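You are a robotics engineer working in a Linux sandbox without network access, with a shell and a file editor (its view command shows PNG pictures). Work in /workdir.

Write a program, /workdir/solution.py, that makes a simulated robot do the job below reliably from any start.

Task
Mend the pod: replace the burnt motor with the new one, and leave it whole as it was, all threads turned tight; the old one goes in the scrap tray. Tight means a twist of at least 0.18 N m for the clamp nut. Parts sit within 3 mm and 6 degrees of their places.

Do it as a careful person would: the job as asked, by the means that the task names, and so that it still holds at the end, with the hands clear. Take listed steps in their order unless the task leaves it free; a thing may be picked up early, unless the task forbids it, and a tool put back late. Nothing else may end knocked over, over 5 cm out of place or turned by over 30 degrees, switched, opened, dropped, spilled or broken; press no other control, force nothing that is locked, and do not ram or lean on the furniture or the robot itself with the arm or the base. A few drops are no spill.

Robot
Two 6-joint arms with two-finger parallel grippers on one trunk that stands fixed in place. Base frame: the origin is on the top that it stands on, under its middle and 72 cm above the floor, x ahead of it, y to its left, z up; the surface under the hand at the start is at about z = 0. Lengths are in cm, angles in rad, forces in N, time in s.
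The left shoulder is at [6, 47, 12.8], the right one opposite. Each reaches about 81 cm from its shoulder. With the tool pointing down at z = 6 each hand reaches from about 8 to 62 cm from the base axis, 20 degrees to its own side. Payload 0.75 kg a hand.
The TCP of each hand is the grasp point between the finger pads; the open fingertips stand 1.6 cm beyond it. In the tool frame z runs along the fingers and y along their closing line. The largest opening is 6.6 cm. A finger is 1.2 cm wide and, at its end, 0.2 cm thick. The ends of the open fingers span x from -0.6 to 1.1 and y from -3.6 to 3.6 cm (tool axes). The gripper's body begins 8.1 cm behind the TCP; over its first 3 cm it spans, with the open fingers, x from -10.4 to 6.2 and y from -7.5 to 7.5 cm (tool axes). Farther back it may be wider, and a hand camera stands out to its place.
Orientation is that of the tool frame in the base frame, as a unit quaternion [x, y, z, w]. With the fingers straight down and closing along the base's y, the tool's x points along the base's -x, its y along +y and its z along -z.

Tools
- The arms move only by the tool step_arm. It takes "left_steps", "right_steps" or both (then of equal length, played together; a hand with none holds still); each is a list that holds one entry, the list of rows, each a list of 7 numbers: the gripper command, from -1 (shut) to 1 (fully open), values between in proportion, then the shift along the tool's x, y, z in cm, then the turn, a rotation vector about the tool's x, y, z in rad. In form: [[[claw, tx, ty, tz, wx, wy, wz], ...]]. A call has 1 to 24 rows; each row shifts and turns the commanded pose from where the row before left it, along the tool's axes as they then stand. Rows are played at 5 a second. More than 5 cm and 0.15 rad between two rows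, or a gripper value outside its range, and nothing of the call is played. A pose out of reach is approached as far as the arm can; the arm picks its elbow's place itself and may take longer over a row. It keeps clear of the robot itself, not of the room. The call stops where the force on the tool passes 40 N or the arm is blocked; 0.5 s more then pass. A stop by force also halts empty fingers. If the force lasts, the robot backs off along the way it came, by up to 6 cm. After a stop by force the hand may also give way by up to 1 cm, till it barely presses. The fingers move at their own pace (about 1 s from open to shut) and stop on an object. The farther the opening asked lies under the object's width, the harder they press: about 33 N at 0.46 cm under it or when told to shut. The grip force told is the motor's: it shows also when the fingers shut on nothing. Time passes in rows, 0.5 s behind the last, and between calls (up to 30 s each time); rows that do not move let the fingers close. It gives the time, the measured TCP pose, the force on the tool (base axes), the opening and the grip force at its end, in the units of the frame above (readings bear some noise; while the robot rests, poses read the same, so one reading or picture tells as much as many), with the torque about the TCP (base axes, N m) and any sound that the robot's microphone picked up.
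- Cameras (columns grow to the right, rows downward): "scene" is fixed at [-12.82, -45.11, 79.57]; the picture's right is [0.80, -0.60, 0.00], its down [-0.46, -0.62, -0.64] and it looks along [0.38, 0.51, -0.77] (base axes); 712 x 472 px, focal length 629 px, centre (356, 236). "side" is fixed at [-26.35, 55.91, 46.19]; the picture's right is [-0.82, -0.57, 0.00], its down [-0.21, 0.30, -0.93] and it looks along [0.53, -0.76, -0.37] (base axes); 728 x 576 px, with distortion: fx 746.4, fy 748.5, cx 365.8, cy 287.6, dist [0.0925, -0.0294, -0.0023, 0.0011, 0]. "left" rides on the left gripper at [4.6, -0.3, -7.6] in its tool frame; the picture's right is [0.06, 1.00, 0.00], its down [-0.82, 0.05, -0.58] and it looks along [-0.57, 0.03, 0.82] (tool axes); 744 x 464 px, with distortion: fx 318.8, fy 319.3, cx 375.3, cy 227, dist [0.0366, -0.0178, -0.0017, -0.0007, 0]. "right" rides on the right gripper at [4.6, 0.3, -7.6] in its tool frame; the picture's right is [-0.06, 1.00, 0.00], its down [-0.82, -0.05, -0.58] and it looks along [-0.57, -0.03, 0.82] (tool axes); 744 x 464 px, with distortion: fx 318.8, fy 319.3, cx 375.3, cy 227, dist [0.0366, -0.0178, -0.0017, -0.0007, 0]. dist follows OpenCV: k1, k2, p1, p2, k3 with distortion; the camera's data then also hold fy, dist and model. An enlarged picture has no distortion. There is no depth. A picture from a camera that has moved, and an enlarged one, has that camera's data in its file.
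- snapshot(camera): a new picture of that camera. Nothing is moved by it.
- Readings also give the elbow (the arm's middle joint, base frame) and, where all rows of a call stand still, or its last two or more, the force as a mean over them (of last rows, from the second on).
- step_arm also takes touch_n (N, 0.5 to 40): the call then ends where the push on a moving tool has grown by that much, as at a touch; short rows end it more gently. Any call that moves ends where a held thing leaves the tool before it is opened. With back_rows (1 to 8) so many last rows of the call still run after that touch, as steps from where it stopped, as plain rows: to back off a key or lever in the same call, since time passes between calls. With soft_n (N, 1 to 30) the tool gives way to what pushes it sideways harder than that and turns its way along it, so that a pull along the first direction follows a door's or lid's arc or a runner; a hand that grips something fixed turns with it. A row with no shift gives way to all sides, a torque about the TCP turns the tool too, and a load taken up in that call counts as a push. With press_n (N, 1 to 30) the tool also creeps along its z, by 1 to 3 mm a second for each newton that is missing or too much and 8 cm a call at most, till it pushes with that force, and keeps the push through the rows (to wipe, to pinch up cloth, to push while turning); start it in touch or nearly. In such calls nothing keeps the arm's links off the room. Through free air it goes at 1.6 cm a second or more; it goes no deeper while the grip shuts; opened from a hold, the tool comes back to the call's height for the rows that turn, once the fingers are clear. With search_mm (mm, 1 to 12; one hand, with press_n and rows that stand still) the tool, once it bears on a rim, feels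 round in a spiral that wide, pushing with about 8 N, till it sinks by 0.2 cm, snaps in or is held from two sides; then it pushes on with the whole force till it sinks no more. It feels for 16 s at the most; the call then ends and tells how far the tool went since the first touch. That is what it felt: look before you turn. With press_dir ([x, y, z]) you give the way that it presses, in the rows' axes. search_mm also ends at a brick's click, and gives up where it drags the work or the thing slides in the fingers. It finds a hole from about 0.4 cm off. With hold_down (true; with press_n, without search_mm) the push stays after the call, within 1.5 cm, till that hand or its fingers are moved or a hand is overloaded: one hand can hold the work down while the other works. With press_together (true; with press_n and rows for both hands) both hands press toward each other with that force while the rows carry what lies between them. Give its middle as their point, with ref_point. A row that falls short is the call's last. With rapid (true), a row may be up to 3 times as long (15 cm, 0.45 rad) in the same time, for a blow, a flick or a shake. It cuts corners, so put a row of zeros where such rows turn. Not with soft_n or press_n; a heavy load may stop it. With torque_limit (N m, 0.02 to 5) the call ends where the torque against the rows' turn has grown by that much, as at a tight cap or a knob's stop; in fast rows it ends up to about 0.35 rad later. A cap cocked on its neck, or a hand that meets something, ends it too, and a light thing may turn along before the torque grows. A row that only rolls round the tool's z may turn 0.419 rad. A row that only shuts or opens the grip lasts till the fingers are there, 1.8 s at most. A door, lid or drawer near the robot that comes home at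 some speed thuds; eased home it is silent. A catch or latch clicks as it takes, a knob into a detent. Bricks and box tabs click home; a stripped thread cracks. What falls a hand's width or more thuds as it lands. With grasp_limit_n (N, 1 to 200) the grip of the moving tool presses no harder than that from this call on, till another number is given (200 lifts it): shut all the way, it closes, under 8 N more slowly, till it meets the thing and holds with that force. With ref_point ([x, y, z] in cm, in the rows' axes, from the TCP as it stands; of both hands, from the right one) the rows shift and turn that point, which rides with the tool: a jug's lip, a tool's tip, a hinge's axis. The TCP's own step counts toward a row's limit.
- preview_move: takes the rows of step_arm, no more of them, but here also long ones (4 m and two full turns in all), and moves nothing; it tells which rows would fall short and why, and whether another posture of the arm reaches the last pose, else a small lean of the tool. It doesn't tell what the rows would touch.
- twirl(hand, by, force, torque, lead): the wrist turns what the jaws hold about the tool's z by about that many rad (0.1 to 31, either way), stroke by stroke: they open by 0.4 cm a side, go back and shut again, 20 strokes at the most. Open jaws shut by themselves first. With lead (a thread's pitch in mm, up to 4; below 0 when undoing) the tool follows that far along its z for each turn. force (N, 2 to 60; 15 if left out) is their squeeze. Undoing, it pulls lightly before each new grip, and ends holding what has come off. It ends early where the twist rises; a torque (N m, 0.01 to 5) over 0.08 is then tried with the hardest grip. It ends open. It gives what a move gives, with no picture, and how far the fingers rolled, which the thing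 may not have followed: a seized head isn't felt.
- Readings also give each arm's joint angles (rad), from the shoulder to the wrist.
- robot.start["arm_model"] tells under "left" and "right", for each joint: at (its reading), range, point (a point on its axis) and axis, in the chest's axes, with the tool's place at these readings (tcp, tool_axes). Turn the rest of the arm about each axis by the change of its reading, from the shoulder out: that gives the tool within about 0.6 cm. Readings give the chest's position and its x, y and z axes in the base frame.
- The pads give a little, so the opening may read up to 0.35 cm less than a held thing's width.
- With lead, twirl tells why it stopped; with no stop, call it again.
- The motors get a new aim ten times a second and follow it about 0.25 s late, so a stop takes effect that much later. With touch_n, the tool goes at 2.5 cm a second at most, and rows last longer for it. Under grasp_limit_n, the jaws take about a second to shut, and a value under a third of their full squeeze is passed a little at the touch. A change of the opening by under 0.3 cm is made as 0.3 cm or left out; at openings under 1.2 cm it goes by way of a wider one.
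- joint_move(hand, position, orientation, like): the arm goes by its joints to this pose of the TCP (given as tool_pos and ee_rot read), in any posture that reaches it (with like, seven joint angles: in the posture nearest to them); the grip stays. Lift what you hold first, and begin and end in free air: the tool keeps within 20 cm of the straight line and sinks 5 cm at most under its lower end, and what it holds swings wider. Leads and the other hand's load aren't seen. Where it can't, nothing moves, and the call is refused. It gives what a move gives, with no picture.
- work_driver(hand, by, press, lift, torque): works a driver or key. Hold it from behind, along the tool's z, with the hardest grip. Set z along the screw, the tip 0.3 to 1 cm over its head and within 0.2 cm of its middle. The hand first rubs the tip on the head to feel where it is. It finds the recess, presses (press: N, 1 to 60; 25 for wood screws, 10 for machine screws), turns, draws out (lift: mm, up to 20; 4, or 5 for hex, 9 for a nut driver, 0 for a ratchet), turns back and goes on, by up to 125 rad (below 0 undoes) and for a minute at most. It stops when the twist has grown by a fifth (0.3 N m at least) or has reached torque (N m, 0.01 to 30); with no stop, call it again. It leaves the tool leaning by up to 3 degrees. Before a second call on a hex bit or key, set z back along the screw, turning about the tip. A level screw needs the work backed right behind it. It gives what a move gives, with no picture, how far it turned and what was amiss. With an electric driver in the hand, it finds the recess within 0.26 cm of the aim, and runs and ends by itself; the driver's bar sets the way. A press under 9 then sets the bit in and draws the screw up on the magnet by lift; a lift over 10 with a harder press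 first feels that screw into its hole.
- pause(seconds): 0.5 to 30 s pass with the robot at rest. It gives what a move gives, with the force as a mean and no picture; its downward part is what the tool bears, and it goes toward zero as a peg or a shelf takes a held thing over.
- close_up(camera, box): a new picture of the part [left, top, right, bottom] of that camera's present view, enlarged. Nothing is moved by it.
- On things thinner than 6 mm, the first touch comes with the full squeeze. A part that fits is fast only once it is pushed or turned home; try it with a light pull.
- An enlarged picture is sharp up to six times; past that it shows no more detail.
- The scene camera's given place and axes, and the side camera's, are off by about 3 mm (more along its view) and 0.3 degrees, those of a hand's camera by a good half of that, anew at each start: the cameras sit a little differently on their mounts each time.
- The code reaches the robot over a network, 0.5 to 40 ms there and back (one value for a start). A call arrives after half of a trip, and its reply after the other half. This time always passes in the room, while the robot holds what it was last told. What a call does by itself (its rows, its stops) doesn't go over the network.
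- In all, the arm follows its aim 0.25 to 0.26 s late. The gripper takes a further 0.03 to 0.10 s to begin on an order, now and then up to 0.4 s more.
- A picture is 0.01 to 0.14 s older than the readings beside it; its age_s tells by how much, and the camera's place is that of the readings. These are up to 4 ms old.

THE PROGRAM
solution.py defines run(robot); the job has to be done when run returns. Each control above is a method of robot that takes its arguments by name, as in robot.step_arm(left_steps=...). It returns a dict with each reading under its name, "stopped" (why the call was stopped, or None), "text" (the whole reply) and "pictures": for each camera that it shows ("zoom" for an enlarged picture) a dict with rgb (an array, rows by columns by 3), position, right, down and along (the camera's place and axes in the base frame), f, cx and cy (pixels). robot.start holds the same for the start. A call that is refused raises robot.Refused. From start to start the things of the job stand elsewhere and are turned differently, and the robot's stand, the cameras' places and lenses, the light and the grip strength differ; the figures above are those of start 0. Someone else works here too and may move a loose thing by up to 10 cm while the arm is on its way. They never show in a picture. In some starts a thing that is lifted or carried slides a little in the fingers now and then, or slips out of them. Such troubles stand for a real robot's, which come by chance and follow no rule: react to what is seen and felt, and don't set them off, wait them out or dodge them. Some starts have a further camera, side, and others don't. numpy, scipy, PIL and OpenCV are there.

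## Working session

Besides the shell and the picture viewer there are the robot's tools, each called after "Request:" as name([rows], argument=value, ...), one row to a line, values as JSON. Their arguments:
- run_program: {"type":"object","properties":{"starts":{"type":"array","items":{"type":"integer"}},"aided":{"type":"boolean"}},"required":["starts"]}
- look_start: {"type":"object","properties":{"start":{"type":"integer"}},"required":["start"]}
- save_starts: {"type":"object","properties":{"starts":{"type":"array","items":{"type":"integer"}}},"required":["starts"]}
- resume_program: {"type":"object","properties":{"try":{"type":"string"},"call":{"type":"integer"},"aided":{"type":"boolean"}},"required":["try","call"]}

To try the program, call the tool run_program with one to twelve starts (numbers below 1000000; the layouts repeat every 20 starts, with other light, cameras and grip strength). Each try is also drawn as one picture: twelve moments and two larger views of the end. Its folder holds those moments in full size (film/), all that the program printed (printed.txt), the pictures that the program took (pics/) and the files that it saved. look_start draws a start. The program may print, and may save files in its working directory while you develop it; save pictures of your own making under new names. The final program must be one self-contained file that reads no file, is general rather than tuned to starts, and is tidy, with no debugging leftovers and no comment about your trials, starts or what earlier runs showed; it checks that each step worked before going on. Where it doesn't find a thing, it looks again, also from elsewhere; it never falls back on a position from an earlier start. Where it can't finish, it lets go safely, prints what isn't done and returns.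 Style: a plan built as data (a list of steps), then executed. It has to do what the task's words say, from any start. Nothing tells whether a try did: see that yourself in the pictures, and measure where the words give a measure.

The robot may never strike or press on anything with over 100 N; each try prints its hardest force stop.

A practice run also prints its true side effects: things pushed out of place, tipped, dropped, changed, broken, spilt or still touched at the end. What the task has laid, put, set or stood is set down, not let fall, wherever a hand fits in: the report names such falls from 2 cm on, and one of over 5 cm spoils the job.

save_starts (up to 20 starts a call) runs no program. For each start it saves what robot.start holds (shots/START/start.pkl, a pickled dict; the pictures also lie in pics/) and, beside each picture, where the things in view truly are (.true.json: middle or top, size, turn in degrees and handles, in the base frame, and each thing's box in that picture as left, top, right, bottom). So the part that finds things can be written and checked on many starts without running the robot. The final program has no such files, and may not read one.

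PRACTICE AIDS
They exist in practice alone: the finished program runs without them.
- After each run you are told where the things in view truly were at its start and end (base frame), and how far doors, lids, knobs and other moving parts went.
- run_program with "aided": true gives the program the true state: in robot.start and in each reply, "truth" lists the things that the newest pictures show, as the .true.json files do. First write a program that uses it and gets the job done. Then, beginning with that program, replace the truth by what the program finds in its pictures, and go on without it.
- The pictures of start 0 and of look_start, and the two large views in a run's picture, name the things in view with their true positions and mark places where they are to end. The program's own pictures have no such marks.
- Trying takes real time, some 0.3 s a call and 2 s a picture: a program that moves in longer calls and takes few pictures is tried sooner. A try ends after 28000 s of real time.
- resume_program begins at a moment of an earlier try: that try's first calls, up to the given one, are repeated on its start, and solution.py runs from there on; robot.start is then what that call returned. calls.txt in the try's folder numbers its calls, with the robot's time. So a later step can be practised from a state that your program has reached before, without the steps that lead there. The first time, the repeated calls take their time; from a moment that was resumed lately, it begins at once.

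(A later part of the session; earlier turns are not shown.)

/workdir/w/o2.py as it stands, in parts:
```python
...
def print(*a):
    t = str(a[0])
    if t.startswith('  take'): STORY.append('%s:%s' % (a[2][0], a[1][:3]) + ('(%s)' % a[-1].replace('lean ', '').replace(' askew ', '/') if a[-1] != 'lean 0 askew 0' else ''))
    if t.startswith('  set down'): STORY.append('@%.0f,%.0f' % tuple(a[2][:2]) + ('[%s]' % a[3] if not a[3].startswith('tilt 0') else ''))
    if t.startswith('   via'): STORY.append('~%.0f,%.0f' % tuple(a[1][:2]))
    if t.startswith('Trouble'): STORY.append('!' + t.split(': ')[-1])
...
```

```bash
cd /workdir && sed -n 930,1250p solution.py
```

```text
def clear_height(things, outfit, where, room, way=UP):
    """How far the hand has to be lifted from a pose to have this much room."""
    height = 0.0
    while height < 15 and (lack := room - things.clearance(outfit, raised(where, height, way))) > 0:
        height += max(lack, 0.1)
    return height

# ---------------------------------------------------------------- the job

Grip = namedtuple("Grip", "tool width cost")


def pinch(at, spin, roll, lean, depth):
    """The tool's pose with the fingertips at a point or deeper, turned from straight down by angles in degrees."""
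    return pose(at, Rotation.from_euler("ZXY", (spin, roll, lean), True).as_rotvec()) @ DOWN @ pose((0, 0, depth) - FINGERTIPS)


NUT_WIDTH = 2.54
MOTOR_GRIPS = [Grip(pinch((0, along, 1.1), spin, roll, lean, 0.25 if roll else 0.5), 2.8,
                    abs(lean) / 40 + abs(along + 0.6) / 3 + (spin < 0) / 2 + abs(roll) / 20)
               for spin, along, roll, lean in product((90, -90), (-1.35, -1.0, -0.6), range(-160, 181, 20), range(-30, 31, 10))
               if not (roll and lean)]
# The ways to hold each part, in its own frame.
GRIPS = {
    "nut": [Grip(pinch((0, 0, 0.75), spin, 0, lean, (lean / 100) ** 2), NUT_WIDTH, abs(lean) / 40)
            for spin, lean in product(range(0, 360, 15), range(-80, 81, 20))]
    + [Grip(pinch((0, 0, 0.75), spin, roll, 0, 0.5), 1.5, 3) for spin, roll in product(range(0, 360, 15), (90, -90))],
    "clamp": [Grip(pinch((along, 0, 0.3 if along else 0.78), spin, 0, lean, 0), 2.0, spin / 100 + abs(lean) / 40 + abs(along))
              for spin, lean, along in product((0, 180), range(-100, 101, 20), (0, 2.2, -2.2))]
    + [Grip(pinch((0, 0, 0.7), spin, roll, lean, 0.3), 1.4, 3 + abs(lean) / 40)
       for spin, roll, lean in product((0, 180), (90, -90), range(-60, 61, 20))]
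    + [Grip(pinch((0, 0, 0.55), spin, roll, 0, 0), 2.0, 6) for spin, roll in product((0, 180), (179, -179))],
    "burnt motor": MOTOR_GRIPS, "new motor": MOTOR_GRIPS}
# Heights over its seat at which a part is looked at and lined up on its way down.
STAGES = {"nut": (1.9, 1.15), "clamp": (2.5, 1.75), "new motor": (2.7, 1.4)}
# Where each hand looks from when it searches the board: x, y to its own side, and how far it is turned inward.
SWEEP = [(24, 24, 0.0), (22, 8, 0.3), (30, 12, 1.6), (36, 16, 2.4), (36, 24, -1.2)]
TCP = np.zeros(3)
STROKE = 2.9
SQUEEZE = 30
# Twists of the nut in N m: where it begins to bear on the clamp, and what it has to reach.
SNUG, TIGHT = 0.1, 0.18


def about(where):
    """Guesses for a large thing: a little higher or lower, and turned a little either way."""
    return [where @ flat(0, 0, z, yaw) for z in (-0.7, 0, 0.7) for yaw in (-0.07, 0, 0.07)]


def suits(name, tool):
    """Whether a part in this grip can be put in its place. The camera has to see the new motor from its cap's end."""
    return lean_of(tool) < 0.69 and abs(tool[2, 1]) < 0.2 and (name != "new motor" or tool[1, 0] < 0)


def rests(name, tool, opening):
    """How a part in this grip can be put on the mat: upright, or else tipped as little as the hand allows."""
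    mat, empty, axis = Cluster([(MAT, flat(0, 0, MAT_HEIGHT))]), hand(opening), np.cross(UP, tool[:3, 2])
    for tip in np.unique(np.maximum(lean_of(tool) - np.arange(0.3, 1.4, 0.15), 0)):
        rest = resting(name, pose(turn=axis * tip / max(norm(axis), 1e-6)))
        if mat.clearance(empty, rest @ tool) > -0.1:
            yield rest


class Job:
    def __init__(self, robot):
        self.robot, self.bench = robot, Bench()
        self.places = self.bench.places
        self.arms = [Arm(robot, side) for side in ("left", "right")]
        self.fixed_cameras = [camera for camera in ("scene", "side") if camera in robot.start["pictures"]]
        self.busy = list(self.arms)
        self.missing = set()
        self.doubts = {name: [] for name in SHAPES}
        self.failed_grips, self.failed_spots = [], []
        self.rounds = cycle((0, 0.7, -0.7))
        self.nut_depth = 0.0

    # ---- finding things

    def outlooks(self):
        """Views of the board: first as things stand, then with the arms out of the way, then from over each part of it."""
        for parked, camera in product((False, True), self.fixed_cameras):
            if parked:
                self.withdraw()
            view = View(self.robot.snapshot(camera=camera)["pictures"][camera], camera)
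            self.bench.note_board(view)
            yield view
        for arm, (x, y, yaw) in product(self.arms, SWEEP):
            side = np.sign(arm.shoulder[1])
            self.travel(arm, flat(x, side * y, MAT_HEIGHT + 14, -side * yaw) @ DOWN)
            view = self.look(arm)
            self.bench.note_board(view)
            yield view

    def circle(self, where):
        """Views from over a place, to three sides; each round is turned another way."""
        arm = self.nearer_arm(where)
        self.meet_pod(arm)
        point = where[:2, 3] * max(1, (TRUNK + 2) / norm(where[:2, 3]))
        first = np.arctan2(*arm.outward(where)[1::-1]) + next(self.rounds)
        for turn in (0, 2.1, -2.1):
            self.travel(arm, arm.leaned(flat(*point, MAT_HEIGHT + 11, first + turn) @ DOWN))
            arm.grip(FULL_OPENING)
            yield self.look(arm)

    def enlarged(self, view, point):
        """A close-up about a point, where the view is too coarse there for a small part."""
        zoom = min(22 / view.scale(point), 5.5)
        if zoom < 1.7:
            return view
        corner = np.clip(view.pixels(place(inv(view.pose), point)) - view.size / zoom / 2, 0, view.size * (1 - 1 / zoom))
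        box = [int(value) for value in (*corner, *corner + view.size / zoom)]
        closer = View(self.robot.close_up(camera=view.camera, box=box)["pictures"]["zoom"], view.camera)
        closer.pose, closer.foreground = view.pose, view.foreground
        return closer

    def likeliest(self, name, fits, least):
        """The best fit, if it is good enough. It counts less where it is like a pose that has proved wrong."""
        def worth(fit):
            doubts = sum(norm(fit.where[:3, 3] - wrong[:3, 3]) < 1.5 and abs(tilt_of(fit.where) - tilt_of(wrong)) < 0.5
                         for wrong in self.doubts[name])
            return fit.share * (fit.count > 30) - 0.12 * min(doubts, 2)

        best = max(fits, key=worth, default=Fit(np.eye(4)))
        return best if worth(best) > least else None

    def seek(self, name, views, astray):
        """A thing's fit to one of some views, or None. A part that went astray may also be seated or have fallen."""
        glimpses, fits = [], []
        for view in views:
            for middle in self.bench.candidates(view, name):
                glimpses.append((self.enlarged(view, middle) if name in SEATS else view, name, middle))
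                fits.append(self.bench.spot(*glimpses[-1]))
            if astray:
                fits.append(self.bench.spot_seated(view, name))
            if best := self.likeliest(name, fits, 0.92 if name == "clamp" else 0.8):
                return best
        if astray:
            fits += [fit for glimpse in glimpses for fit in self.bench.spot_fallen(*glimpse)]
        return self.likeliest(name, fits, 0.6)

    def locate(self, name):
        """Finds a thing. A part that went astray is first sought where it was last, and has to be seen from close by."""
        astray = name in SEATS and name in self.missing
        fit = astray and self.seek(name, self.circle(self.places[name]), True)
        views = self.outlooks()
        while not fit:
            if not (view := next(views, None)):
                raise Trouble(f"the {name} wasn't found")
            fit = self.seek(name, [view], astray)
            if astray and fit:
                fit = self.seek(name, self.circle(fit.where), True)
        self.places[name] = usual(name, fit, self.places[name]) if astray else fit.where
        self.missing.discard(name)

    # ---- looking from close by

    def look(self, arm):
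        """Takes a picture by a hand's camera. Where the pod shows, it tells where the hand truly is."""
        view, pod = arm.picture(), self.places.get("pod")
        if pod is None:
            return view
        if arm.held:
            self.places[arm.held] = arm.pose @ arm.load
        tries = [([pod], 12, 1)]
        if norm(arm.pose[:2, 3] - pod[:2, 3]) < 9 or not arm.calibrated:
            tries.append((about(pod), 48, 3))
        for guesses, reach, tried in tries:
            fit = match(view, POD, guesses, (0.7, 0.7, 0.7, 0.03, 0.03, 0.03), self.bench.bodies("pod"), reach, tried)
            if fit.share > 0.6 and fit.count > 110:
                arm.correct(pod @ inv(fit.where) @ arm.pose)
                view.pose, view.anchored = arm.pose @ arm.mount, True
                break
        return view

    def sight(self, arm, name, guess, slack):
        """Looks for a thing near a guessed pose, or in the fingers; tells whether it is there and notes just where."""
        view = self.look(arm)
        guess = arm.pose @ arm.load if guess is None else guess
        guesses, reach = (about(guess), 48) if name == "tray" else ([guess], 9 if slack is SEATED else 36)
        fit = match(view, SHAPES[name], guesses, slack, self.bench.bodies(name), reach, 3)
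        if fit.share < (0.6 if name in ("clamp", "tray") else 0.45) or fit.count < 25:
            return False
        self.places[name] = fit.where
        return True

    def expect(self, arm, name, guess, slack):
        if not self.sight(arm, name, guess, slack):
            self.miss(name, "isn't seen where it should be")

    def expect_lying(self, arm, name, floor):
        """Sees a thing on a floor of known height, which also tells how high the hand truly is."""
        self.expect(arm, name, levelled(self.places[name]), LYING)
        if abs(lift := floor - self.places[name][2, 3]) < 1.2:
            self.places[name] = levelled(raised(self.places[name], lift))
            arm.correct(raised(arm.pose, lift))

    def miss(self, name, how):
        self.missing.add(name)
        self.doubts[name].append(self.places[name])
        raise Trouble(f"the {name} {how}")

    def sight_load(self, arm):
        """Sees how a part sits in the fingers, where it may have slid; gives its pose."""
        if self.sight(arm, arm.held, None, HELD):
            arm.load = inv(arm.pose) @ self.places[arm.held]
        return arm.pose @ arm.load

    # ---- moving

    def nearer_arm(self, where):
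        return min(self.arms, key=lambda arm: arm.distance(where))

    def travel(self, arm, goal):
        """Goes to the lowest clear pose over a goal, and on the way no higher than the things there ask."""
        for other in self.busy[:]:
            if other is not arm:
                self.park(other)
        self.busy = [arm]
        self.cross(arm, goal, 1.5)

    def cross(self, arm, goal, pace):
        things, outfit, room = self.bench.obstacles(arm.held), arm.outfit(), 1.2 if arm.held else 2.0
        self.rise(arm)
        way = arm.way(arm.leaned(raised(goal, clear_height(things, outfit, goal, room))), pace)
        levels = np.array([where[2, 3] for where in way])
        needed = levels + [clear_height(things, outfit, where, room) for where in way]
        needed = np.minimum(np.maximum.accumulate(needed), np.maximum.accumulate(needed[::-1])[::-1])
        arm.follow([arm.leaned(raised(where, lift)) for where, lift in zip(way, needed - levels)])

    def rise(self, arm):
        """Goes up till the hand and what it holds are clear of everything; where it is tight, by feel."""
        things, outfit, way = self.bench.obstacles(arm.held), arm.outfit(), UP if arm.held else retreat(arm.pose)
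        tight = min(clear_height(things, outfit, arm.pose, 0.45, way), 1.5)
        if tight > 0 and not arm.glide(raised(arm.pose, tight, way), push=14, way=way):
            raise Trouble(f"the {arm.side} hand is held down")
        height = clear_height(things, outfit, arm.pose, 1.2 if arm.held else 2.0)
        if height > 0.4:
            arm.move(arm.leaned(raised(arm.pose, height)), 0.3)

    def carry(self, arm, goal):
        """Brings the held part to over a goal, low and round the pod rather than over it."""
        tool = goal @ inv(arm.load)
        halfway = goal @ pose(turn=gap(goal, arm.pose @ arm.load)[3:] / 2)
        vias = (pose((*point - goal[:2, 3], MAT_HEIGHT + 1 - goal[2, 3])) @ halfway @ inv(arm.load)
                for point in self.bench.detours(arm.held, arm.pose[:2, 3], goal[:2, 3]) if norm(point) > TRUNK)
        for via in islice((via for via in vias if arm.reaches(arm.leaned(via))), 1):
            self.travel(arm, via)
        self.travel(arm, tool)

    def park(self, arm):
        if arm.held:
            self.lay_aside(arm)
        self.cross(arm, flat(26, np.sign(arm.shoulder[1]) * 30, 24) @ DOWN, 2.0)
        self.busy.remove(arm)

    def meet_pod(self, arm):
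        """An arm's first errand: it learns how its camera sits and how far off its readings are."""
        if not arm.calibrated:
            pod = self.places["pod"]
            outward = arm.outward(pod)[:2]
            point = arm.shoulder[:2] + outward * min(arm.distance(pod) - 3, 50)
            self.travel(arm, flat(*point, MAT_HEIGHT + 11, np.arctan2(*outward[::-1])) @ DOWN)
            self.look(arm)
            arm.calibrate()

    # ---- handling parts

    def choose_grip(self, name, start, through):
        """An arm and a grip that take a part from a pose, and if asked right through to its destination; or None."""
        ends = [start, self.bench.destination(name, start)] if through else [start]
        things, options = self.bench.obstacles(name), []
        hands = {width: (hand(width + 0.8), hand(width)) for width in {grip.width for grip in GRIPS[name]}}
        for grip in GRIPS[name]:
            tools, (opened, shut) = [end @ grip.tool for end in ends], hands[grip.width]
            if lean_of(tools[0]) > 0.8 or (through and not suits(name, grip.tool)) or things.clearance(shut, tools[0]) < -0.25:
                continue
            room = min(things.clearance(opened, raised(tool, height, retreat(tool))) for tool in tools for height in (0, 2))
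            tip = 0 if lean_of(grip.tool) < 0.55 else next(map(tilt_of, rests(name, grip.tool, grip.width + 0.4)), np.pi)
            cost = (grip.cost - 3 * min(room, 0.3) + 10 * max(0.15 - room, 0) + 4 * max(lean_of(tools[0]) - 0.55, 0)
                    + 4 * tip + sum(norm(gap(tools[0], failed)[3:]) < 0.3 for failed in self.failed_grips))
            for arm in self.arms * bool(room > (0.15 if through else -0.2)):
                reach = max(arm.distance(tool @ WRIST) for tool in tools)
                effort = max(reach - 48, 0) / 8 + (arm not in self.busy) / 3 + norm(gap(arm.pose, tools[0])[3:]) / 20
                options.append((cost + effort, arm, grip))
        options.sort(key=lambda option: option[0])
        return next(((arm, grip) for _, arm, grip in options if all(arm.reaches(end @ grip.tool) for end in ends)), None)

    def take(self, name):
        """Takes a part up, if it can be in a grip that also serves at its destination; gives the arm that holds it."""
        if holder := next((arm for arm in self.arms if arm.held == name), None):
            return holder
        choice = self.choose_grip(name, self.places[name], True) or self.choose_grip(name, self.places[name], False)
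        if not choice:
            self.miss(name, "lies where no hand can get at it")
        arm, grip = choice
        self.meet_pod(arm)
        seated, goal = self.bench.is_seated(name), self.places[name] @ grip.tool
        self.travel(arm, goal)
        arm.grip(grip.width + 0.8)
        way = retreat(goal)
        entry = clear_height(Cluster([(SHAPES[name], self.places[name])]), arm.outfit(), goal, 0.6, way)
        for height in (entry + 1, entry):
            if seated and name == "burnt motor":
                self.look(arm)
            else:
                self.expect(arm, name, self.rested(name), SEATED if seated else LYING if tilt_of(self.places[name]) < 0.1 else HELD)
            goal = self.rested(name) @ grip.tool
            arm.settle(raised(goal, height, way), 0.07, 0.3)
        self.failed_grips.append(goal)
        self.missing.add(name)
        if not arm.glide(goal, way=way) and arm.off(goal) @ way > 0.3:
            self.miss(name, "leaves the fingers no way down")
        arm.settle(goal, 0.08, 0.3)
        arm.grip(0, SQUEEZE)
        if not -0.1 < grip.width - arm.opening < (0.8 if "motor" in name else 0.4):
            self.miss(name, "isn't what the fingers hold")
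        arm.held, arm.load = name, inv(arm.pose) @ self.places[name]
        self.failed_grips.clear()
        self.doubts[name].clear()
        self.missing.discard(name)
```

```bash
cd /workdir && sed -n 1250,1550p solution.py
```

```text
        self.missing.discard(name)
        return arm

    def rested(self, name):
        return levelled(self.places[name]) if tilt_of(self.places[name]) < 0.1 else self.places[name]

    def let_go(self, arm):
        name, arm.held = arm.held, None
        self.places[name] = arm.pose @ arm.load
        arm.grip(arm.opening + 0.9)

    def goal(self, arm):
        return self.bench.destination(arm.held, arm.pose @ arm.load)

    def fetch(self, name):
        """Takes a part so that it can go to its destination; till it does, it is set down again and taken anew."""
        for _ in range(5):
            arm = self.take(name)
            tool = self.goal(arm) @ inv(arm.load)
            room = self.bench.obstacles(name).clearance(hand(arm.opening + 0.5), tool)
            if suits(name, inv(arm.load)) and room > -0.15 and arm.reaches(tool):
                return arm
            self.lay_aside(arm)
        raise Trouble(f"no hand can bring the {name} to its place")

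    def landings(self, arm):
        """Where a hand can set its part down on the mat: as upright as can be, with room, near, and well within reach."""
        name, tool, goal = arm.held, inv(arm.load), self.goal(arm)
        things, empty, points = self.bench.obstacles(name), hand(arm.opening + 0.5), self.bench.spots()
        reaches = np.array([norm(points - each.shoulder[:2]) for each in (arm, self.nearer_arm(goal))])
        costs = (np.mean([norm(points - end[:2, 3]) for end in (arm.pose, goal)], 0)
                 + 2 * np.maximum(TRUNK + 9 - norm(points), 0) + 2 * np.abs(reaches - 41).max(0).clip(5)
                 + 20 * sum(norm(points - spot) < 8 for spot in self.failed_spots))
        turns = np.radians(np.arange(-135, 181, 45))
        costs = np.add.outer(costs - costs.min(), 4 * np.abs(turns))
        order = np.column_stack(np.unravel_index(np.argsort(costs, None), costs.shape))
        for rest, room in product(rests(name, tool, arm.opening + 0.5), (3.5, 1.8)):
            yaw = yaw_of(arm.pose @ inv(rest @ tool))
            spots = (flat(*points[k], 0, yaw + turns[j]) @ rest for k, j in order if costs[k, j] < 60 / room)
            yield from (spot for spot in self.bench.free(name, spots, room)
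                        if things.clearance(empty, raised(spot @ tool, 0.6)) > 0.4 and arm.reaches(spot @ tool))

    def lay_aside(self, arm):
        """Sets the held part down on the mat, if it can be at a spot where it can be taken the right way, or a better one."""
        def promising(spot):
            choice = self.choose_grip(arm.held, spot, tilt_of(spot) < 0.1)
            return choice and lean_of(choice[1].tool) < max(0.55, lean_of(inv(arm.load)) - 0.3)

        spots = self.landings(arm)
        if (first := next(spots, None)) is None:
            raise Trouble(f"there is no room for the {arm.held}")
        spot = next(filter(promising, chain([first], islice(spots, 60))), first)
        self.failed_spots.append(spot[:2, 3])
        self.set_down(arm, spot)
        self.failed_spots.clear()

    def set_down(self, arm, goal):
        name = arm.held
        self.carry(arm, goal)
        self.sight_load(arm)
        arm.settle(raised(goal, 1) @ inv(arm.load), 0.25, 0.4)
        arm.glide(raised(goal, -1.5) @ inv(arm.load), arm.load[:3, 3])
        self.let_go(arm)
        if tilt_of(goal) < 0.1:
            self.expect_lying(arm, name, goal[2, 3])
        else:
            self.missing.add(name)
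            self.recover()

    def insert(self, name):
        """Lines a part up over its place in the pod and lowers it; where it lands on a rim, it is lined up anew."""
        arm = self.fetch(name)
        seat = self.goal(arm)
        self.carry(arm, seat)
        self.sight_load(arm)
        for height in STAGES[name]:
            for _ in range(3):
                arm.settle(raised(seat, height) @ inv(arm.load), 0.04, 0.2, arm.load[:3, 3])
                if norm(self.sight_load(arm)[:2, 3] - seat[:2, 3]) < 0.06:
                    break
        for attempt in range(5):
            arm.glide(raised(seat, -0.8) @ inv(arm.load), arm.load[:3, 3], 9)
            off = self.sight_load(arm)[:3, 3] - seat[:3, 3]
            if off[2] < (0.5 if name == "new motor" and attempt > 1 else 0.15):
                self.let_go(arm)
                self.expect(arm, name, seat, SEATED)
                return
            beyond = pose(np.r_[-0.3 * off[:2], off[2] + 0.2]) @ seat
            arm.settle(beyond @ inv(arm.load), 0.04, 0.15, arm.load[:3, 3])
        self.lay_aside(arm)
        self.miss(name, "doesn't go down into its place")

    def recover(self):
        """After a trouble: frees the empty hand and finds what is missing."""
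        for arm in self.busy:
            if arm.held:
                self.places[arm.held] = arm.pose @ arm.load
            if arm.held and arm.opening < 1.0:
                self.missing.add(arm.held)
                arm.held = None
            if arm.held == "nut" and self.nut_on_stud():
                arm.held = None
            if not arm.held:
                if arm.claw == -1:
                    arm.grip(arm.opening + 0.9)
                self.rise(arm)
        for name in sorted(self.missing):
            self.locate(name)

    # ---- the nut

    def nut_height(self):
        return self.places["nut"][2, 3] - self.bench.seat("nut")[2, 3]

    def nut_on_stud(self):
        nut = self.places["nut"]
        return norm(nut[:2, 3] - self.bench.seat("nut")[:2, 3]) < 0.5 and self.nut_height() < THREAD + 0.3 and tilt_of(nut) < 0.2

    def over_stud(self, arm):
        """The tool's pose for turning the nut: the fingertips have to pass over the clamp's hump."""
        height = max(1.1, self.nut_height() + 0.85) - self.nut_depth + FINGERTIPS[2]
        return raised(flat(*self.bench.seat("nut")[:3, 3], yaw_of(arm.pose @ DOWN)), height) @ DOWN

    def go_to_stud(self):
        """The arm that stands upright at the stud with open fingers; where none does, the nearer one goes there."""
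        arm = self.nearer_arm(self.bench.seat("nut"))
        if arm.claw == -1 and not arm.held:
            arm.grip(NUT_WIDTH + 0.9)
        if norm(arm.off(self.over_stud(arm), TCP)) > 1.2 or lean_of(arm.pose) > 0.1:
            self.meet_pod(arm)
            self.travel(arm, self.over_stud(arm))
            arm.grip(NUT_WIDTH + 0.9)
            self.look(arm)
            arm.settle(raised(self.over_stud(arm), 0.9), 0.07, 0.3, TCP)
        return arm

    def regrip(self, arm, roll, force, shift=TCP):
        """Lets go of the nut, turns the wrist to this angle, sees how high the nut stands and takes hold again."""
        arm.held = None
        arm.grip(NUT_WIDTH + 0.9)
        clear = raised(self.over_stud(arm), np.clip(0.35 - self.nut_height(), 0, 0.3))
        if arm.off(clear, TCP)[2] < -0.12 or norm(arm.off(clear, TCP)[:2]) > 0.25:
            arm.settle(clear, 0.1, 0.1, TCP)
        if arm.roll(roll, torque_limit=0.15):
            self.nut_depth = max(self.nut_depth - 0.1, -0.1)
            raise Trouble("the open fingers met something by the nut")
        self.expect(arm, "nut", raised(self.bench.seat("nut"), self.nut_height()), SEATED)
        arm.settle(self.over_stud(arm) @ pose(shift), 0.09, 0.1, TCP)
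        arm.grip(0, force)
        self.check_hold(arm)

    def check_hold(self, arm):
        """Where the fingers miss the nut or ride off its rim, they take it lower the next time."""
        if abs(arm.opening - NUT_WIDTH + 0.1) > 0.3:
            self.nut_depth = min(self.nut_depth + 0.1, 0.2)
            raise Trouble("the fingers have no hold of the nut")

    def lifts_off(self, arm):
        """Lifts the nut by a few millimetres; tells whether it comes without the pod, which only stands in its blocks."""
        start, error, top = arm.pose, arm.error, raised(self.bench.seat("nut"), THREAD)
        arm.grip(0, SQUEEZE)
        arm.held, arm.load = "nut", inv(start) @ top
        arm.glide(raised(start, 0.55), TCP, 7)
        if self.look(arm).anchored and self.sight_load(arm)[2, 3] > top[2, 3] + 0.25:
            return True
        arm.error, arm.held, self.places["nut"] = error, None, top
        arm.glide(start, TCP)
        return False

    # ---- the steps

    def survey(self):
        for name in ("pod", "tray", "new motor"):
            self.locate(name)
            self.places.update({part: self.bench.seat(part) for part in ("nut", "clamp", "burnt motor")})
        arm = self.nearer_arm(self.bench.seat("nut"))
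        arm.calibrated = False
        self.meet_pod(arm)
        if not self.look(arm).anchored:
            self.miss("pod", "isn't seen from close by")

    def unscrew(self, name):
        if not self.nut_on_stud():
            return
        arm, high = self.go_to_stud(), 0
        for _ in range(14):
            self.regrip(arm, STROKE, 200 if self.nut_height() < 0.15 else 20)
            high += self.nut_height() > THREAD - 0.17
            if arm.roll(-STROKE, torque_limit=0.9):
                self.check_hold(arm)
                raise Trouble(f"the {name} doesn't turn")
            if high >= 2 and self.lifts_off(arm):
                self.rise(arm)
                arm.roll(0)
                self.sight_load(arm)
                return
        raise Trouble(f"the {name} doesn't come off")

    def put_aside(self, name):
        if self.places[name][2, 3] > MAT_HEIGHT + 0.3 or any(arm.held == name for arm in self.arms):
            self.lay_aside(self.take(name))

    def scrap(self, name):
        def in_tray():
            spot = place(inv(self.places["tray"]) @ self.places[name], (0, 0, 1.1))
            return np.all(np.abs(spot) < (4, 5, 1.9)) and not any(arm.held for arm in self.arms)

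        if not in_tray():
            arm = self.fetch(name)
            self.carry(arm, self.goal(arm))
            self.expect_lying(arm, "tray", MAT_HEIGHT)
            self.set_down(arm, self.goal(arm))
        if not in_tray():
            raise Trouble(f"the {name} isn't in the tray")

    def fit(self, name):
        if not self.bench.is_seated(name) or any(arm.held == name for arm in self.arms):
            self.insert(name)
        if not self.bench.is_seated(name):
            raise Trouble(f"the {name} doesn't sit in its place")

    def screw_on(self, name):
        """Runs the nut down: in a light grip while it is high, slowly and in a firm one for the last turns."""
        if not self.nut_on_stud():
            self.insert(name)
        arm = self.go_to_stud()
        for _ in range(14):
            self.regrip(arm, -STROKE, 12)
            if self.nut_height() > THREAD - 0.12:
                arm.glide(raised(arm.pose, -0.4), TCP, 4)
            if low := self.nut_height() < 0.2:
                arm.grip(0)
            stopped = arm.roll(STROKE, 0.12 if low else 0.3, torque_limit=SNUG if low else 0.12)
            self.check_hold(arm)
            if stopped and low:
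                return
        raise Trouble(f"the {name} doesn't run down")

    def tighten(self, name):
        """Turns the nut on in small steps till the twist has stayed well over the mark.

        The fingers take it low down, to either side of the clamp, which leaves room for short strokes only.
        """
        arm, tight = self.go_to_stud(), 0
        across = wrap(arm.joints[5] + yaw_of(inv(self.places["pod"]) @ arm.pose @ DOWN) - np.pi)
        for _ in range(12):
            self.regrip(arm, across - 0.5, 200, (-0.15, 0, 0.45))
            twist = SNUG
            while tight < 25 and arm.aim[5] < min(across + 0.5, STROKE):
                arm.roll(arm.aim[5] + (0.1 if twist < SNUG else 0.02))
                self.check_hold(arm)
                twist = arm.reading("wrist_torque")[2]
                tight += (twist > TIGHT + 0.06) + 8 * (twist > TIGHT + 0.14)
            arm.roll(arm.joints[5])
            if tight >= 25:
                break
        arm.grip(NUT_WIDTH + 0.9)
        self.expect(arm, name, self.bench.seat(name), SEATED)
        if tight < 25 or not self.bench.is_seated(name):
            raise Trouble(f"the {name} isn't tight")

    def withdraw(self):
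        for arm in self.busy[:]:
            self.park(arm)

    def attempt(self, title, step, *things):
        """Does a step, and after a trouble does it again; tells whether it worked."""
        for number in range(8):
            try:
                if number:
                    self.recover()
                step(self, *things)
                return True
            except (Trouble, self.robot.Refused, np.linalg.LinAlgError) as trouble:
                print(f"Trouble: {title}: {trouble}")
        return False


PLAN = [
    ("find the pod, the tray and the new motor", Job.survey),
    ("unscrew the clamp nut", Job.unscrew, "nut"),
    ("put the clamp nut aside", Job.put_aside, "nut"),
    ("take the clamp off", Job.put_aside, "clamp"),
    ("lay the burnt motor in the scrap tray", Job.scrap, "burnt motor"),
    ("fit the new motor", Job.fit, "new motor"),
    ("fit the clamp", Job.fit, "clamp"),
    ("screw the clamp nut on", Job.screw_on, "nut"),
    ("tighten the clamp nut", Job.tighten, "nut"),
    ("take the hands away", Job.withdraw),
]


def run(robot):
    job = Job(robot)
    for number, step in enumerate(PLAN):
        if not job.attempt(*step):
            print("Not done:", "; ".join(title for title, *_ in PLAN[number:-1]))
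            job.missing.clear()
            job.attempt(*PLAN[-1])
            return
    print("Done.")
```

```bash
cd /workdir && cat > w/unused.py <<'E'
import ast,re,sys
src=open('solution.py').read(); t=ast.parse(src)
loads={}
for n in ast.walk(t):
    if isinstance(n,ast.Name) and isinstance(n.ctx,ast.Load): loads[n.id]=loads.get(n.id,0)+1
    if isinstance(n,ast.Attribute) and isinstance(n.ctx,ast.Load): loads[n.attr]=loads.get(n.attr,0)+1
for n in ast.walk(t):
    if isinstance(n,(ast.FunctionDef,ast.ClassDef)) and n.name not in loads and not n.name.startswith('__'): print('def',n.name)
    if isinstance(n,ast.alias) and (n.asname or n.name).split('.')[-1] not in loads: print('import',n.name)
    if isinstance(n,ast.Attribute) and isinstance(n.ctx,ast.Store) and n.attr not in loads: print('attr',n.attr)
for n in t.body:
    if isinstance(n,ast.Assign):
        for m in ast.walk(n):
            if isinstance(m,ast.Name) and isinstance(m.ctx,ast.Store) and m.id not in loads: print('global',m.id)
for f in ast.walk(t):
    if isinstance(f,ast.FunctionDef):
        l={m.id for m in ast.walk(f) if isinstance(m,ast.Name) and isinstance(m.ctx,ast.Load)}
        s={m.id for m in ast.walk(f) if isinstance(m,ast.Name) and isinstance(m.ctx,ast.Store)}|{a.arg for a in f.args.args}
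        for x in s-l-{'_','self'}: print('local',f.name,x)
print('long lines', sum(len(l)>130 for l in src.splitlines()), max(map(len,src.splitlines())))
E
python3 w/unused.py; grep -n "open(\|pickle\|truth\|time\.\|print(" solution.py; cp solution.py w/final_033.py
```

```text
def run
long lines 4 173
1402:        """Where the fingers miss the nut or ride off its rim, they take it lower the next time."""
1524:                print(f"Trouble: {title}: {trouble}")
1546:            print("Not done:", "; ".join(title for title, *_ in PLAN[number:-1]))
1550:    print("Done.")
```

Request:
run_program(starts=[300,301,302,303,305,306,311,314,316,317,318,319], aided=false)

```text
start 300: the program ran to its end; ended at 694 s after 315 calls; force stops 0; side effects: none; picture: runs/033_start300/film.png
truly, at the start (base frame, cm): new motor middle [19.9, -24.5, 3.1], turned 0.0 degrees; motor clamp middle [23.7, -6.0, 6.3], turned -90.0 degrees; clamp nut middle [26.5, -6.0, 6.9], turned -90.0 degrees; burnt motor middle [23.7, -6.6, 4.5], turned -90.0 degrees; scrap tray top [23.2, 13.5, 2.4], turned -90.0 degrees; drive pod base middle [25.7, -5.9, 5.4], turned -90.0 degrees; scrap tray middle [23.2, 13.5, 3.2], turned -90.0 degrees; teal work board middle [27.7, -6.0, 1.5], turned -90.0 degrees; pod leaflet middle [54.4, -6.0, 13.3], turned -90.0 degrees
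truly, at the end (base frame, cm): new motor middle [19.9, -24.5, 3.1], turned 0.0 degrees; motor clamp middle [30.7, -18.3, 2.7], turned -91.0 degrees; clamp nut middle [33.6, -11.1, 2.8], turned -99.0 degrees; burnt motor middle [27.6, 5.0, 3.4], turned 29.0 degrees; scrap tray top [23.2, 13.5, 2.4], turned -90.0 degrees; scrap tray middle [23.2, 13.5, 3.2], turned -90.0 degrees; drive pod base middle [25.7, -5.9, 5.4], turned -90.0 degrees; teal work board middle [27.7, -6.0, 1.5], turned -90.0 degrees; pod leaflet middle [54.4, -6.0, 13.3], turned -90.0 degrees
Trouble: lay the burnt motor in the scrap tray: the burnt motor left the fingers
Trouble: lay the burnt motor in the scrap tray: the burnt motor lies where no hand can get at it
Trouble: lay the burnt motor in the scrap tray: the burnt motor lies where no hand can get at it
Trouble: lay the burnt motor in the scrap tray: the burnt motor lies where no hand can get at it
Trouble: lay the burnt motor in the scrap tray: the burnt motor lies where no hand can get at it
Trouble: lay the burnt motor in the scrap tray: the burnt motor lies where no hand can get at it
Trouble: lay the burnt motor in the scrap tray: the burnt motor lies where no hand can get at it
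Trouble: lay the burnt motor in the scrap tray: the burnt motor lies where no hand can get at it
Not done: lay the burnt motor in the scrap tray; fit the new motor; fit the clamp; screw the clamp nut on; tighten the clamp nut

start 301: the program ran to its end; ended at 756 s after 584 calls; force stops 0; side effects: none; picture: runs/033_start301/film.png
truly, at the start (base frame, cm): new motor middle [29.9, -24.5, 3.1], turned 0.0 degrees; motor clamp middle [33.7, -6.0, 6.3], turned -90.0 degrees; clamp nut middle [36.5, -6.0, 6.9], turned -90.0 degrees; burnt motor middle [33.7, -6.6, 4.5], turned -90.0 degrees; scrap tray top [33.2, 13.5, 2.4], turned -90.0 degrees; scrap tray middle [33.2, 13.5, 3.2], turned -90.0 degrees; drive pod base middle [35.7, -5.8, 5.4], turned -90.0 degrees; teal work board middle [37.7, -6.0, 1.5], turned -90.0 degrees; pod leaflet middle [64.7, -6.3, 13.3], turned -90.0 degrees
truly, at the end (base frame, cm): new motor middle [33.6, -6.7, 4.5], turned -90.0 degrees; motor clamp middle [33.7, -6.1, 6.3], turned -91.0 degrees; clamp nut middle [36.5, -6.0, 6.9], turned -136.0 degrees; burnt motor middle [33.3, 13.6, 3.5], turned -90.0 degrees; scrap tray top [33.2, 13.5, 2.4], turned -90.0 degrees; scrap tray middle [33.2, 13.5, 3.2], turned -90.0 degrees; drive pod base middle [35.7, -5.9, 5.4], turned -90.0 degrees; teal work board middle [37.7, -6.0, 1.5], turned -90.0 degrees
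Done.

start 302: the program ran to its end; ended at 689 s after 537 calls; force stops 0; side effects: none; picture: runs/033_start302/film.png
truly, at the start (base frame, cm): new motor middle [19.9, -19.5, 3.1], turned 0.0 degrees; motor clamp middle [23.7, -1.0, 6.3], turned -90.0 degrees; clamp nut middle [26.5, -1.0, 6.9], turned -90.0 degrees; burnt motor middle [23.7, -1.6, 4.5], turned -90.0 degrees; scrap tray top [23.2, 18.5, 2.4], turned -90.0 degrees; scrap tray middle [23.2, 18.5, 3.2], turned -90.0 degrees; drive pod base middle [25.7, -0.9, 5.4], turned -90.0 degrees; teal work board middle [27.7, -1.0, 1.5], turned -90.0 degrees; pod leaflet middle [54.4, -1.0, 13.3], turned -90.0 degrees
truly, at the end (base frame, cm): new motor middle [23.8, -1.5, 4.5], turned -90.0 degrees; motor clamp middle [23.7, -1.0, 6.3], turned -90.0 degrees; clamp nut middle [26.5, -1.0, 6.9], turned -139.0 degrees; burnt motor middle [23.2, 18.4, 3.5], turned -90.0 degrees; scrap tray top [23.2, 18.5, 2.4], turned -90.0 degrees; scrap tray middle [23.2, 18.5, 3.2], turned -90.0 degrees; drive pod base middle [25.7, -0.8, 5.4], turned -90.0 degrees; teal work board middle [27.7, -1.0, 1.5], turned -90.0 degrees; pod leaflet middle [54.4, -1.0, 13.3], turned -90.0 degrees
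Done.

start 303: the program ran to its end; ended at 695 s after 541 calls; force stops 0; side effects: none; picture: runs/033_start303/film.png
truly, at the start (base frame, cm): new motor middle [19.9, -19.5, 3.1], turned 0.0 degrees; motor clamp middle [23.7, -1.0, 6.3], turned -90.0 degrees; clamp nut middle [26.5, -1.0, 6.9], turned -90.0 degrees; burnt motor middle [23.7, -1.6, 4.5], turned -90.0 degrees; scrap tray top [23.2, 18.5, 2.4], turned -90.0 degrees; scrap tray middle [23.2, 18.5, 3.2], turned -90.0 degrees; drive pod base middle [25.7, -0.9, 5.4], turned -90.0 degrees; teal work board middle [27.7, -1.0, 1.5], turned -90.0 degrees; pod leaflet middle [54.4, -1.0, 13.3], turned -90.0 degrees
truly, at the end (base frame, cm): new motor middle [23.7, -1.6, 4.5], turned -91.0 degrees; motor clamp middle [23.7, -1.0, 6.3], turned -91.0 degrees; clamp nut middle [26.5, -1.0, 6.9], turned -156.0 degrees; burnt motor middle [23.3, 18.4, 3.5], turned -90.0 degrees; scrap tray top [23.2, 18.5, 2.4], turned -90.0 degrees; scrap tray middle [23.2, 18.5, 3.2], turned -90.0 degrees; drive pod base middle [25.7, -0.9, 5.4], turned -90.0 degrees; teal work board middle [27.7, -1.0, 1.5], turned -90.0 degrees; pod leaflet middle [54.4, -1.0, 13.3], turned -90.0 degrees
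Done.

start 305: the program ran to its end; ended at 703 s after 562 calls; force stops 0; side effects: none; picture: runs/033_start305/film.png
truly, at the start (base frame, cm): new motor middle [24.9, -14.5, 3.1], turned 0.0 degrees; motor clamp middle [28.7, 4.0, 6.3], turned -90.0 degrees; clamp nut middle [31.5, 4.0, 6.9], turned -90.0 degrees; burnt motor middle [28.7, 3.4, 4.5], turned -90.0 degrees; scrap tray top [28.2, 23.5, 2.4], turned -90.0 degrees; scrap tray middle [28.2, 23.5, 3.2], turned -90.0 degrees; drive pod base middle [30.7, 4.1, 5.4], turned -90.0 degrees; teal work board middle [32.7, 4.0, 1.5], turned -90.0 degrees; pod leaflet middle [59.4, 4.0, 13.3], turned -90.0 degrees
truly, at the end (base frame, cm): new motor middle [28.8, 3.4, 4.5], turned -90.0 degrees; motor clamp middle [28.7, 3.9, 6.3], turned -91.0 degrees; clamp nut middle [31.5, 3.9, 6.9], turned -110.0 degrees; burnt motor middle [28.3, 23.5, 3.5], turned -91.0 degrees; scrap tray top [28.2, 23.5, 2.4], turned -90.0 degrees; scrap tray middle [28.2, 23.5, 3.2], turned -90.0 degrees; drive pod base middle [30.7, 4.1, 5.4], turned -90.0 degrees; teal work board middle [32.7, 4.0, 1.5], turned -90.0 degrees; pod leaflet middle [59.4, 4.0, 13.3], turned -90.0 degrees
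Done.

start 306: the program ran to its end; ended at 720 s after 563 calls; force stops 0; side effects: none; picture: runs/033_start306/film.png
truly, at the start (base frame, cm): new motor middle [24.9, -9.5, 3.1], turned 0.0 degrees; motor clamp middle [28.7, 9.0, 6.3], turned -90.0 degrees; clamp nut middle [31.5, 9.0, 6.9], turned -90.0 degrees; burnt motor middle [28.7, 8.4, 4.5], turned -90.0 degrees; scrap tray top [28.2, 28.5, 2.4], turned -90.0 degrees; scrap tray middle [28.2, 28.5, 3.2], turned -90.0 degrees; drive pod base middle [30.7, 9.1, 5.4], turned -90.0 degrees; teal work board middle [32.7, 9.0, 1.5], turned -90.0 degrees; pod leaflet middle [59.4, 9.0, 13.3], turned -90.0 degrees
truly, at the end (base frame, cm): new motor middle [28.7, 8.4, 4.5], turned -91.0 degrees; motor clamp middle [28.8, 8.9, 6.3], turned -91.0 degrees; clamp nut middle [31.5, 8.9, 6.9], turned -124.0 degrees; burnt motor middle [28.4, 28.6, 3.5], turned -88.0 degrees; scrap tray top [28.2, 28.5, 2.4], turned -90.0 degrees; scrap tray middle [28.2, 28.5, 3.2], turned -90.0 degrees; drive pod base middle [30.7, 9.1, 5.4], turned -91.0 degrees; teal work board middle [32.7, 9.0, 1.5], turned -90.0 degrees; pod leaflet middle [59.4, 9.0, 13.3], turned -90.0 degrees
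Done.

start 311: the program ran to its end; ended at 775 s after 585 calls; force stops 0; side effects: none; picture: runs/033_start311/film.png
truly, at the start (base frame, cm): new motor middle [24.9, -19.5, 3.1], turned 0.0 degrees; motor clamp middle [28.7, -1.0, 6.3], turned -90.0 degrees; clamp nut middle [31.5, -1.0, 6.9], turned -90.0 degrees; burnt motor middle [28.7, -1.6, 4.5], turned -90.0 degrees; scrap tray top [28.2, 18.5, 2.4], turned -90.0 degrees; drive pod base middle [30.7, -0.9, 5.4], turned -90.0 degrees; scrap tray middle [28.2, 18.5, 3.2], turned -90.0 degrees; teal work board middle [32.7, -1.0, 1.5], turned -90.0 degrees; pod leaflet middle [59.4, -1.0, 13.3], turned -90.0 degrees
truly, at the end (base frame, cm): new motor middle [28.8, -1.5, 4.5], turned -91.0 degrees; motor clamp middle [28.7, -1.0, 6.3], turned -91.0 degrees; clamp nut middle [31.5, -1.0, 6.9], turned -148.0 degrees; burnt motor middle [28.4, 18.5, 3.5], turned -90.0 degrees; scrap tray top [28.2, 18.5, 2.4], turned -90.0 degrees; scrap tray middle [28.2, 18.5, 3.2], turned -90.0 degrees; drive pod base middle [30.7, -0.8, 5.4], turned -91.0 degrees; teal work board middle [32.7, -1.0, 1.5], turned -90.0 degrees
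Trouble: screw the clamp nut on: the nut isn't seen where it should be
Trouble: screw the clamp nut on: the nut isn't seen where it should be
Done.

start 314: the program ran to its end; ended at 738 s after 604 calls; force stops 0; side effects: none; picture: runs/033_start314/film.png
truly, at the start (base frame, cm): new motor middle [19.9, -14.5, 3.1], turned 0.0 degrees; motor clamp middle [23.7, 4.0, 6.3], turned -90.0 degrees; clamp nut middle [26.5, 4.0, 6.9], turned -90.0 degrees; burnt motor middle [23.7, 3.4, 4.5], turned -90.0 degrees; scrap tray top [23.2, 23.5, 2.4], turned -90.0 degrees; drive pod base middle [25.7, 4.1, 5.4], turned -90.0 degrees; scrap tray middle [23.2, 23.5, 3.2], turned -90.0 degrees; pod leaflet middle [54.4, 4.0, 13.3], turned -90.0 degrees; teal work board middle [27.7, 4.0, 1.5], turned -90.0 degrees
truly, at the end (base frame, cm): new motor middle [23.7, 3.4, 4.5], turned -90.0 degrees; motor clamp middle [23.7, 4.0, 6.3], turned -91.0 degrees; clamp nut middle [26.5, 4.0, 6.9], turned -129.0 degrees; burnt motor middle [23.2, 23.3, 3.5], turned -91.0 degrees; scrap tray top [23.2, 23.5, 2.4], turned -90.0 degrees; scrap tray middle [23.2, 23.5, 3.2], turned -90.0 degrees; drive pod base middle [25.7, 4.1, 5.4], turned -91.0 degrees; teal work board middle [27.7, 4.0, 1.5], turned -90.0 degrees; pod leaflet middle [54.4, 4.0, 13.3], turned -90.0 degrees
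Done.

start 316: the program ran to its end; ended at 699 s after 551 calls; force stops 0; side effects: none; picture: runs/033_start316/film.png
truly, at the start (base frame, cm): new motor middle [24.9, -24.5, 3.1], turned 0.0 degrees; motor clamp middle [28.7, -6.0, 6.3], turned -90.0 degrees; clamp nut middle [31.5, -6.0, 6.9], turned -90.0 degrees; burnt motor middle [28.7, -6.6, 4.5], turned -90.0 degrees; scrap tray top [28.2, 13.5, 2.4], turned -90.0 degrees; drive pod base middle [30.7, -5.9, 5.4], turned -90.0 degrees; scrap tray middle [28.2, 13.5, 3.2], turned -90.0 degrees; teal work board middle [32.7, -6.0, 1.5], turned -90.0 degrees; pod leaflet middle [59.4, -6.0, 13.3], turned -90.0 degrees
truly, at the end (base frame, cm): new motor middle [28.8, -6.6, 4.5], turned -91.0 degrees; motor clamp middle [28.7, -6.0, 6.3], turned -91.0 degrees; clamp nut middle [31.5, -6.0, 6.9], turned -162.0 degrees; burnt motor middle [28.4, 13.6, 3.5], turned -90.0 degrees; scrap tray top [28.2, 13.5, 2.4], turned -90.0 degrees; scrap tray middle [28.2, 13.5, 3.2], turned -90.0 degrees; drive pod base middle [30.7, -5.9, 5.4], turned -91.0 degrees; teal work board middle [32.7, -6.0, 1.5], turned -90.0 degrees; pod leaflet middle [59.4, -6.0, 13.3], turned -90.0 degrees
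Done.

start 317: the program ran to its end; ended at 3167 s after 3058 calls; force stops 0; side effects: none; picture: runs/033_start317/film.png
truly, at the start (base frame, cm): new motor middle [29.9, -19.5, 3.1], turned 0.0 degrees; motor clamp middle [33.7, -1.0, 6.3], turned -90.0 degrees; clamp nut middle [36.5, -1.0, 6.9], turned -90.0 degrees; burnt motor middle [33.7, -1.6, 4.5], turned -90.0 degrees; scrap tray top [33.2, 18.5, 2.4], turned -90.0 degrees; drive pod base middle [35.7, -0.9, 5.4], turned -90.0 degrees; scrap tray middle [33.2, 18.5, 3.2], turned -90.0 degrees; teal work board middle [37.7, -1.0, 1.5], turned -90.0 degrees; pod leaflet middle [64.4, -1.0, 13.3], turned -90.0 degrees
truly, at the end (base frame, cm): new motor middle [33.6, -1.7, 4.5], turned -90.0 degrees; motor clamp middle [33.7, -1.2, 6.3], turned -91.0 degrees; clamp nut middle [36.5, -1.2, 7.0], turned -40.0 degrees; burnt motor middle [33.4, 18.4, 3.5], turned -91.0 degrees; scrap tray top [33.2, 18.4, 2.4], turned -90.0 degrees; scrap tray middle [33.2, 18.4, 3.2], turned -90.0 degrees; drive pod base middle [35.6, -1.0, 5.4], turned -90.0 degrees; teal work board middle [37.7, -1.1, 1.5], turned -90.0 degrees
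Trouble: unscrew the clamp nut: the nut isn't seen where it should be
Trouble: screw the clamp nut on: the nut isn't seen where it should be
Trouble: screw the clamp nut on: the nut isn't seen where it should be
Trouble: screw the clamp nut on: the fingers have no hold of the nut
Trouble: screw the clamp nut on: the fingers have no hold of the nut
Trouble: tighten the clamp nut: the nut isn't tight
Trouble: tighten the clamp nut: the nut isn't tight
Trouble: tighten the clamp nut: the nut isn't tight
Trouble: tighten the clamp nut: the nut isn't tight
Trouble: tighten the clamp nut: the nut isn't tight
Trouble: tighten the clamp nut: the nut isn't tight
Trouble: tighten the clamp nut: the nut isn't tight
Trouble: tighten the clamp nut: the nut isn't tight
Not done: tighten the clamp nut

start 318: the program ran to its end; ended at 875 s after 701 calls; force stops 0; side effects: none; picture: runs/033_start318/film.png
truly, at the start (base frame, cm): new motor middle [29.9, -19.5, 3.1], turned 0.0 degrees; motor clamp middle [33.7, -1.0, 6.3], turned -90.0 degrees; clamp nut middle [36.5, -1.0, 6.9], turned -90.0 degrees; burnt motor middle [33.7, -1.6, 4.5], turned -90.0 degrees; scrap tray top [33.2, 18.5, 2.4], turned -90.0 degrees; scrap tray middle [33.2, 18.5, 3.2], turned -90.0 degrees; drive pod base middle [35.7, -0.8, 5.4], turned -90.0 degrees; teal work board middle [37.7, -1.0, 1.5], turned -90.0 degrees; pod leaflet middle [64.4, -1.0, 13.3], turned -90.0 degrees
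truly, at the end (base frame, cm): new motor middle [33.7, -1.5, 4.5], turned -90.0 degrees; motor clamp middle [33.8, -1.0, 6.3], turned -91.0 degrees; clamp nut middle [36.5, -1.0, 6.9], turned -159.0 degrees; burnt motor middle [33.5, 18.6, 3.5], turned -87.0 degrees; scrap tray top [33.2, 18.5, 2.4], turned -90.0 degrees; scrap tray middle [33.2, 18.5, 3.2], turned -90.0 degrees; drive pod base middle [35.7, -0.8, 5.4], turned -91.0 degrees; teal work board middle [37.7, -1.0, 1.5], turned -90.0 degrees
Trouble: screw the clamp nut on: the nut left the fingers
Done.

start 319: the program ran to its end; ended at 691 s after 539 calls; force stops 0; side effects: none; picture: runs/033_start319/film.png
truly, at the start (base frame, cm): new motor middle [19.9, -19.5, 3.1], turned 0.0 degrees; motor clamp middle [23.7, -1.0, 6.3], turned -90.0 degrees; clamp nut middle [26.5, -1.0, 6.9], turned -90.0 degrees; burnt motor middle [23.7, -1.6, 4.5], turned -90.0 degrees; scrap tray top [23.2, 18.5, 2.4], turned -90.0 degrees; scrap tray middle [23.2, 18.5, 3.2], turned -90.0 degrees; drive pod base middle [25.7, -0.9, 5.4], turned -90.0 degrees; teal work board middle [27.7, -1.0, 1.5], turned -90.0 degrees; pod leaflet middle [54.4, -1.0, 13.3], turned -90.0 degrees
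truly, at the end (base frame, cm): new motor middle [23.7, -1.6, 4.5], turned -91.0 degrees; motor clamp middle [23.8, -1.0, 6.3], turned -90.0 degrees; clamp nut middle [26.5, -1.0, 6.9], turned -155.0 degrees; burnt motor middle [23.2, 18.4, 3.5], turned -91.0 degrees; scrap tray top [23.2, 18.5, 2.4], turned -90.0 degrees; scrap tray middle [23.2, 18.5, 3.2], turned -90.0 degrees; drive pod base middle [25.7, -0.9, 5.4], turned -91.0 degrees; teal work board middle [27.7, -1.0, 1.5], turned -90.0 degrees; pod leaflet middle [54.4, -1.0, 13.3], turned -90.0 degrees
Done.
```

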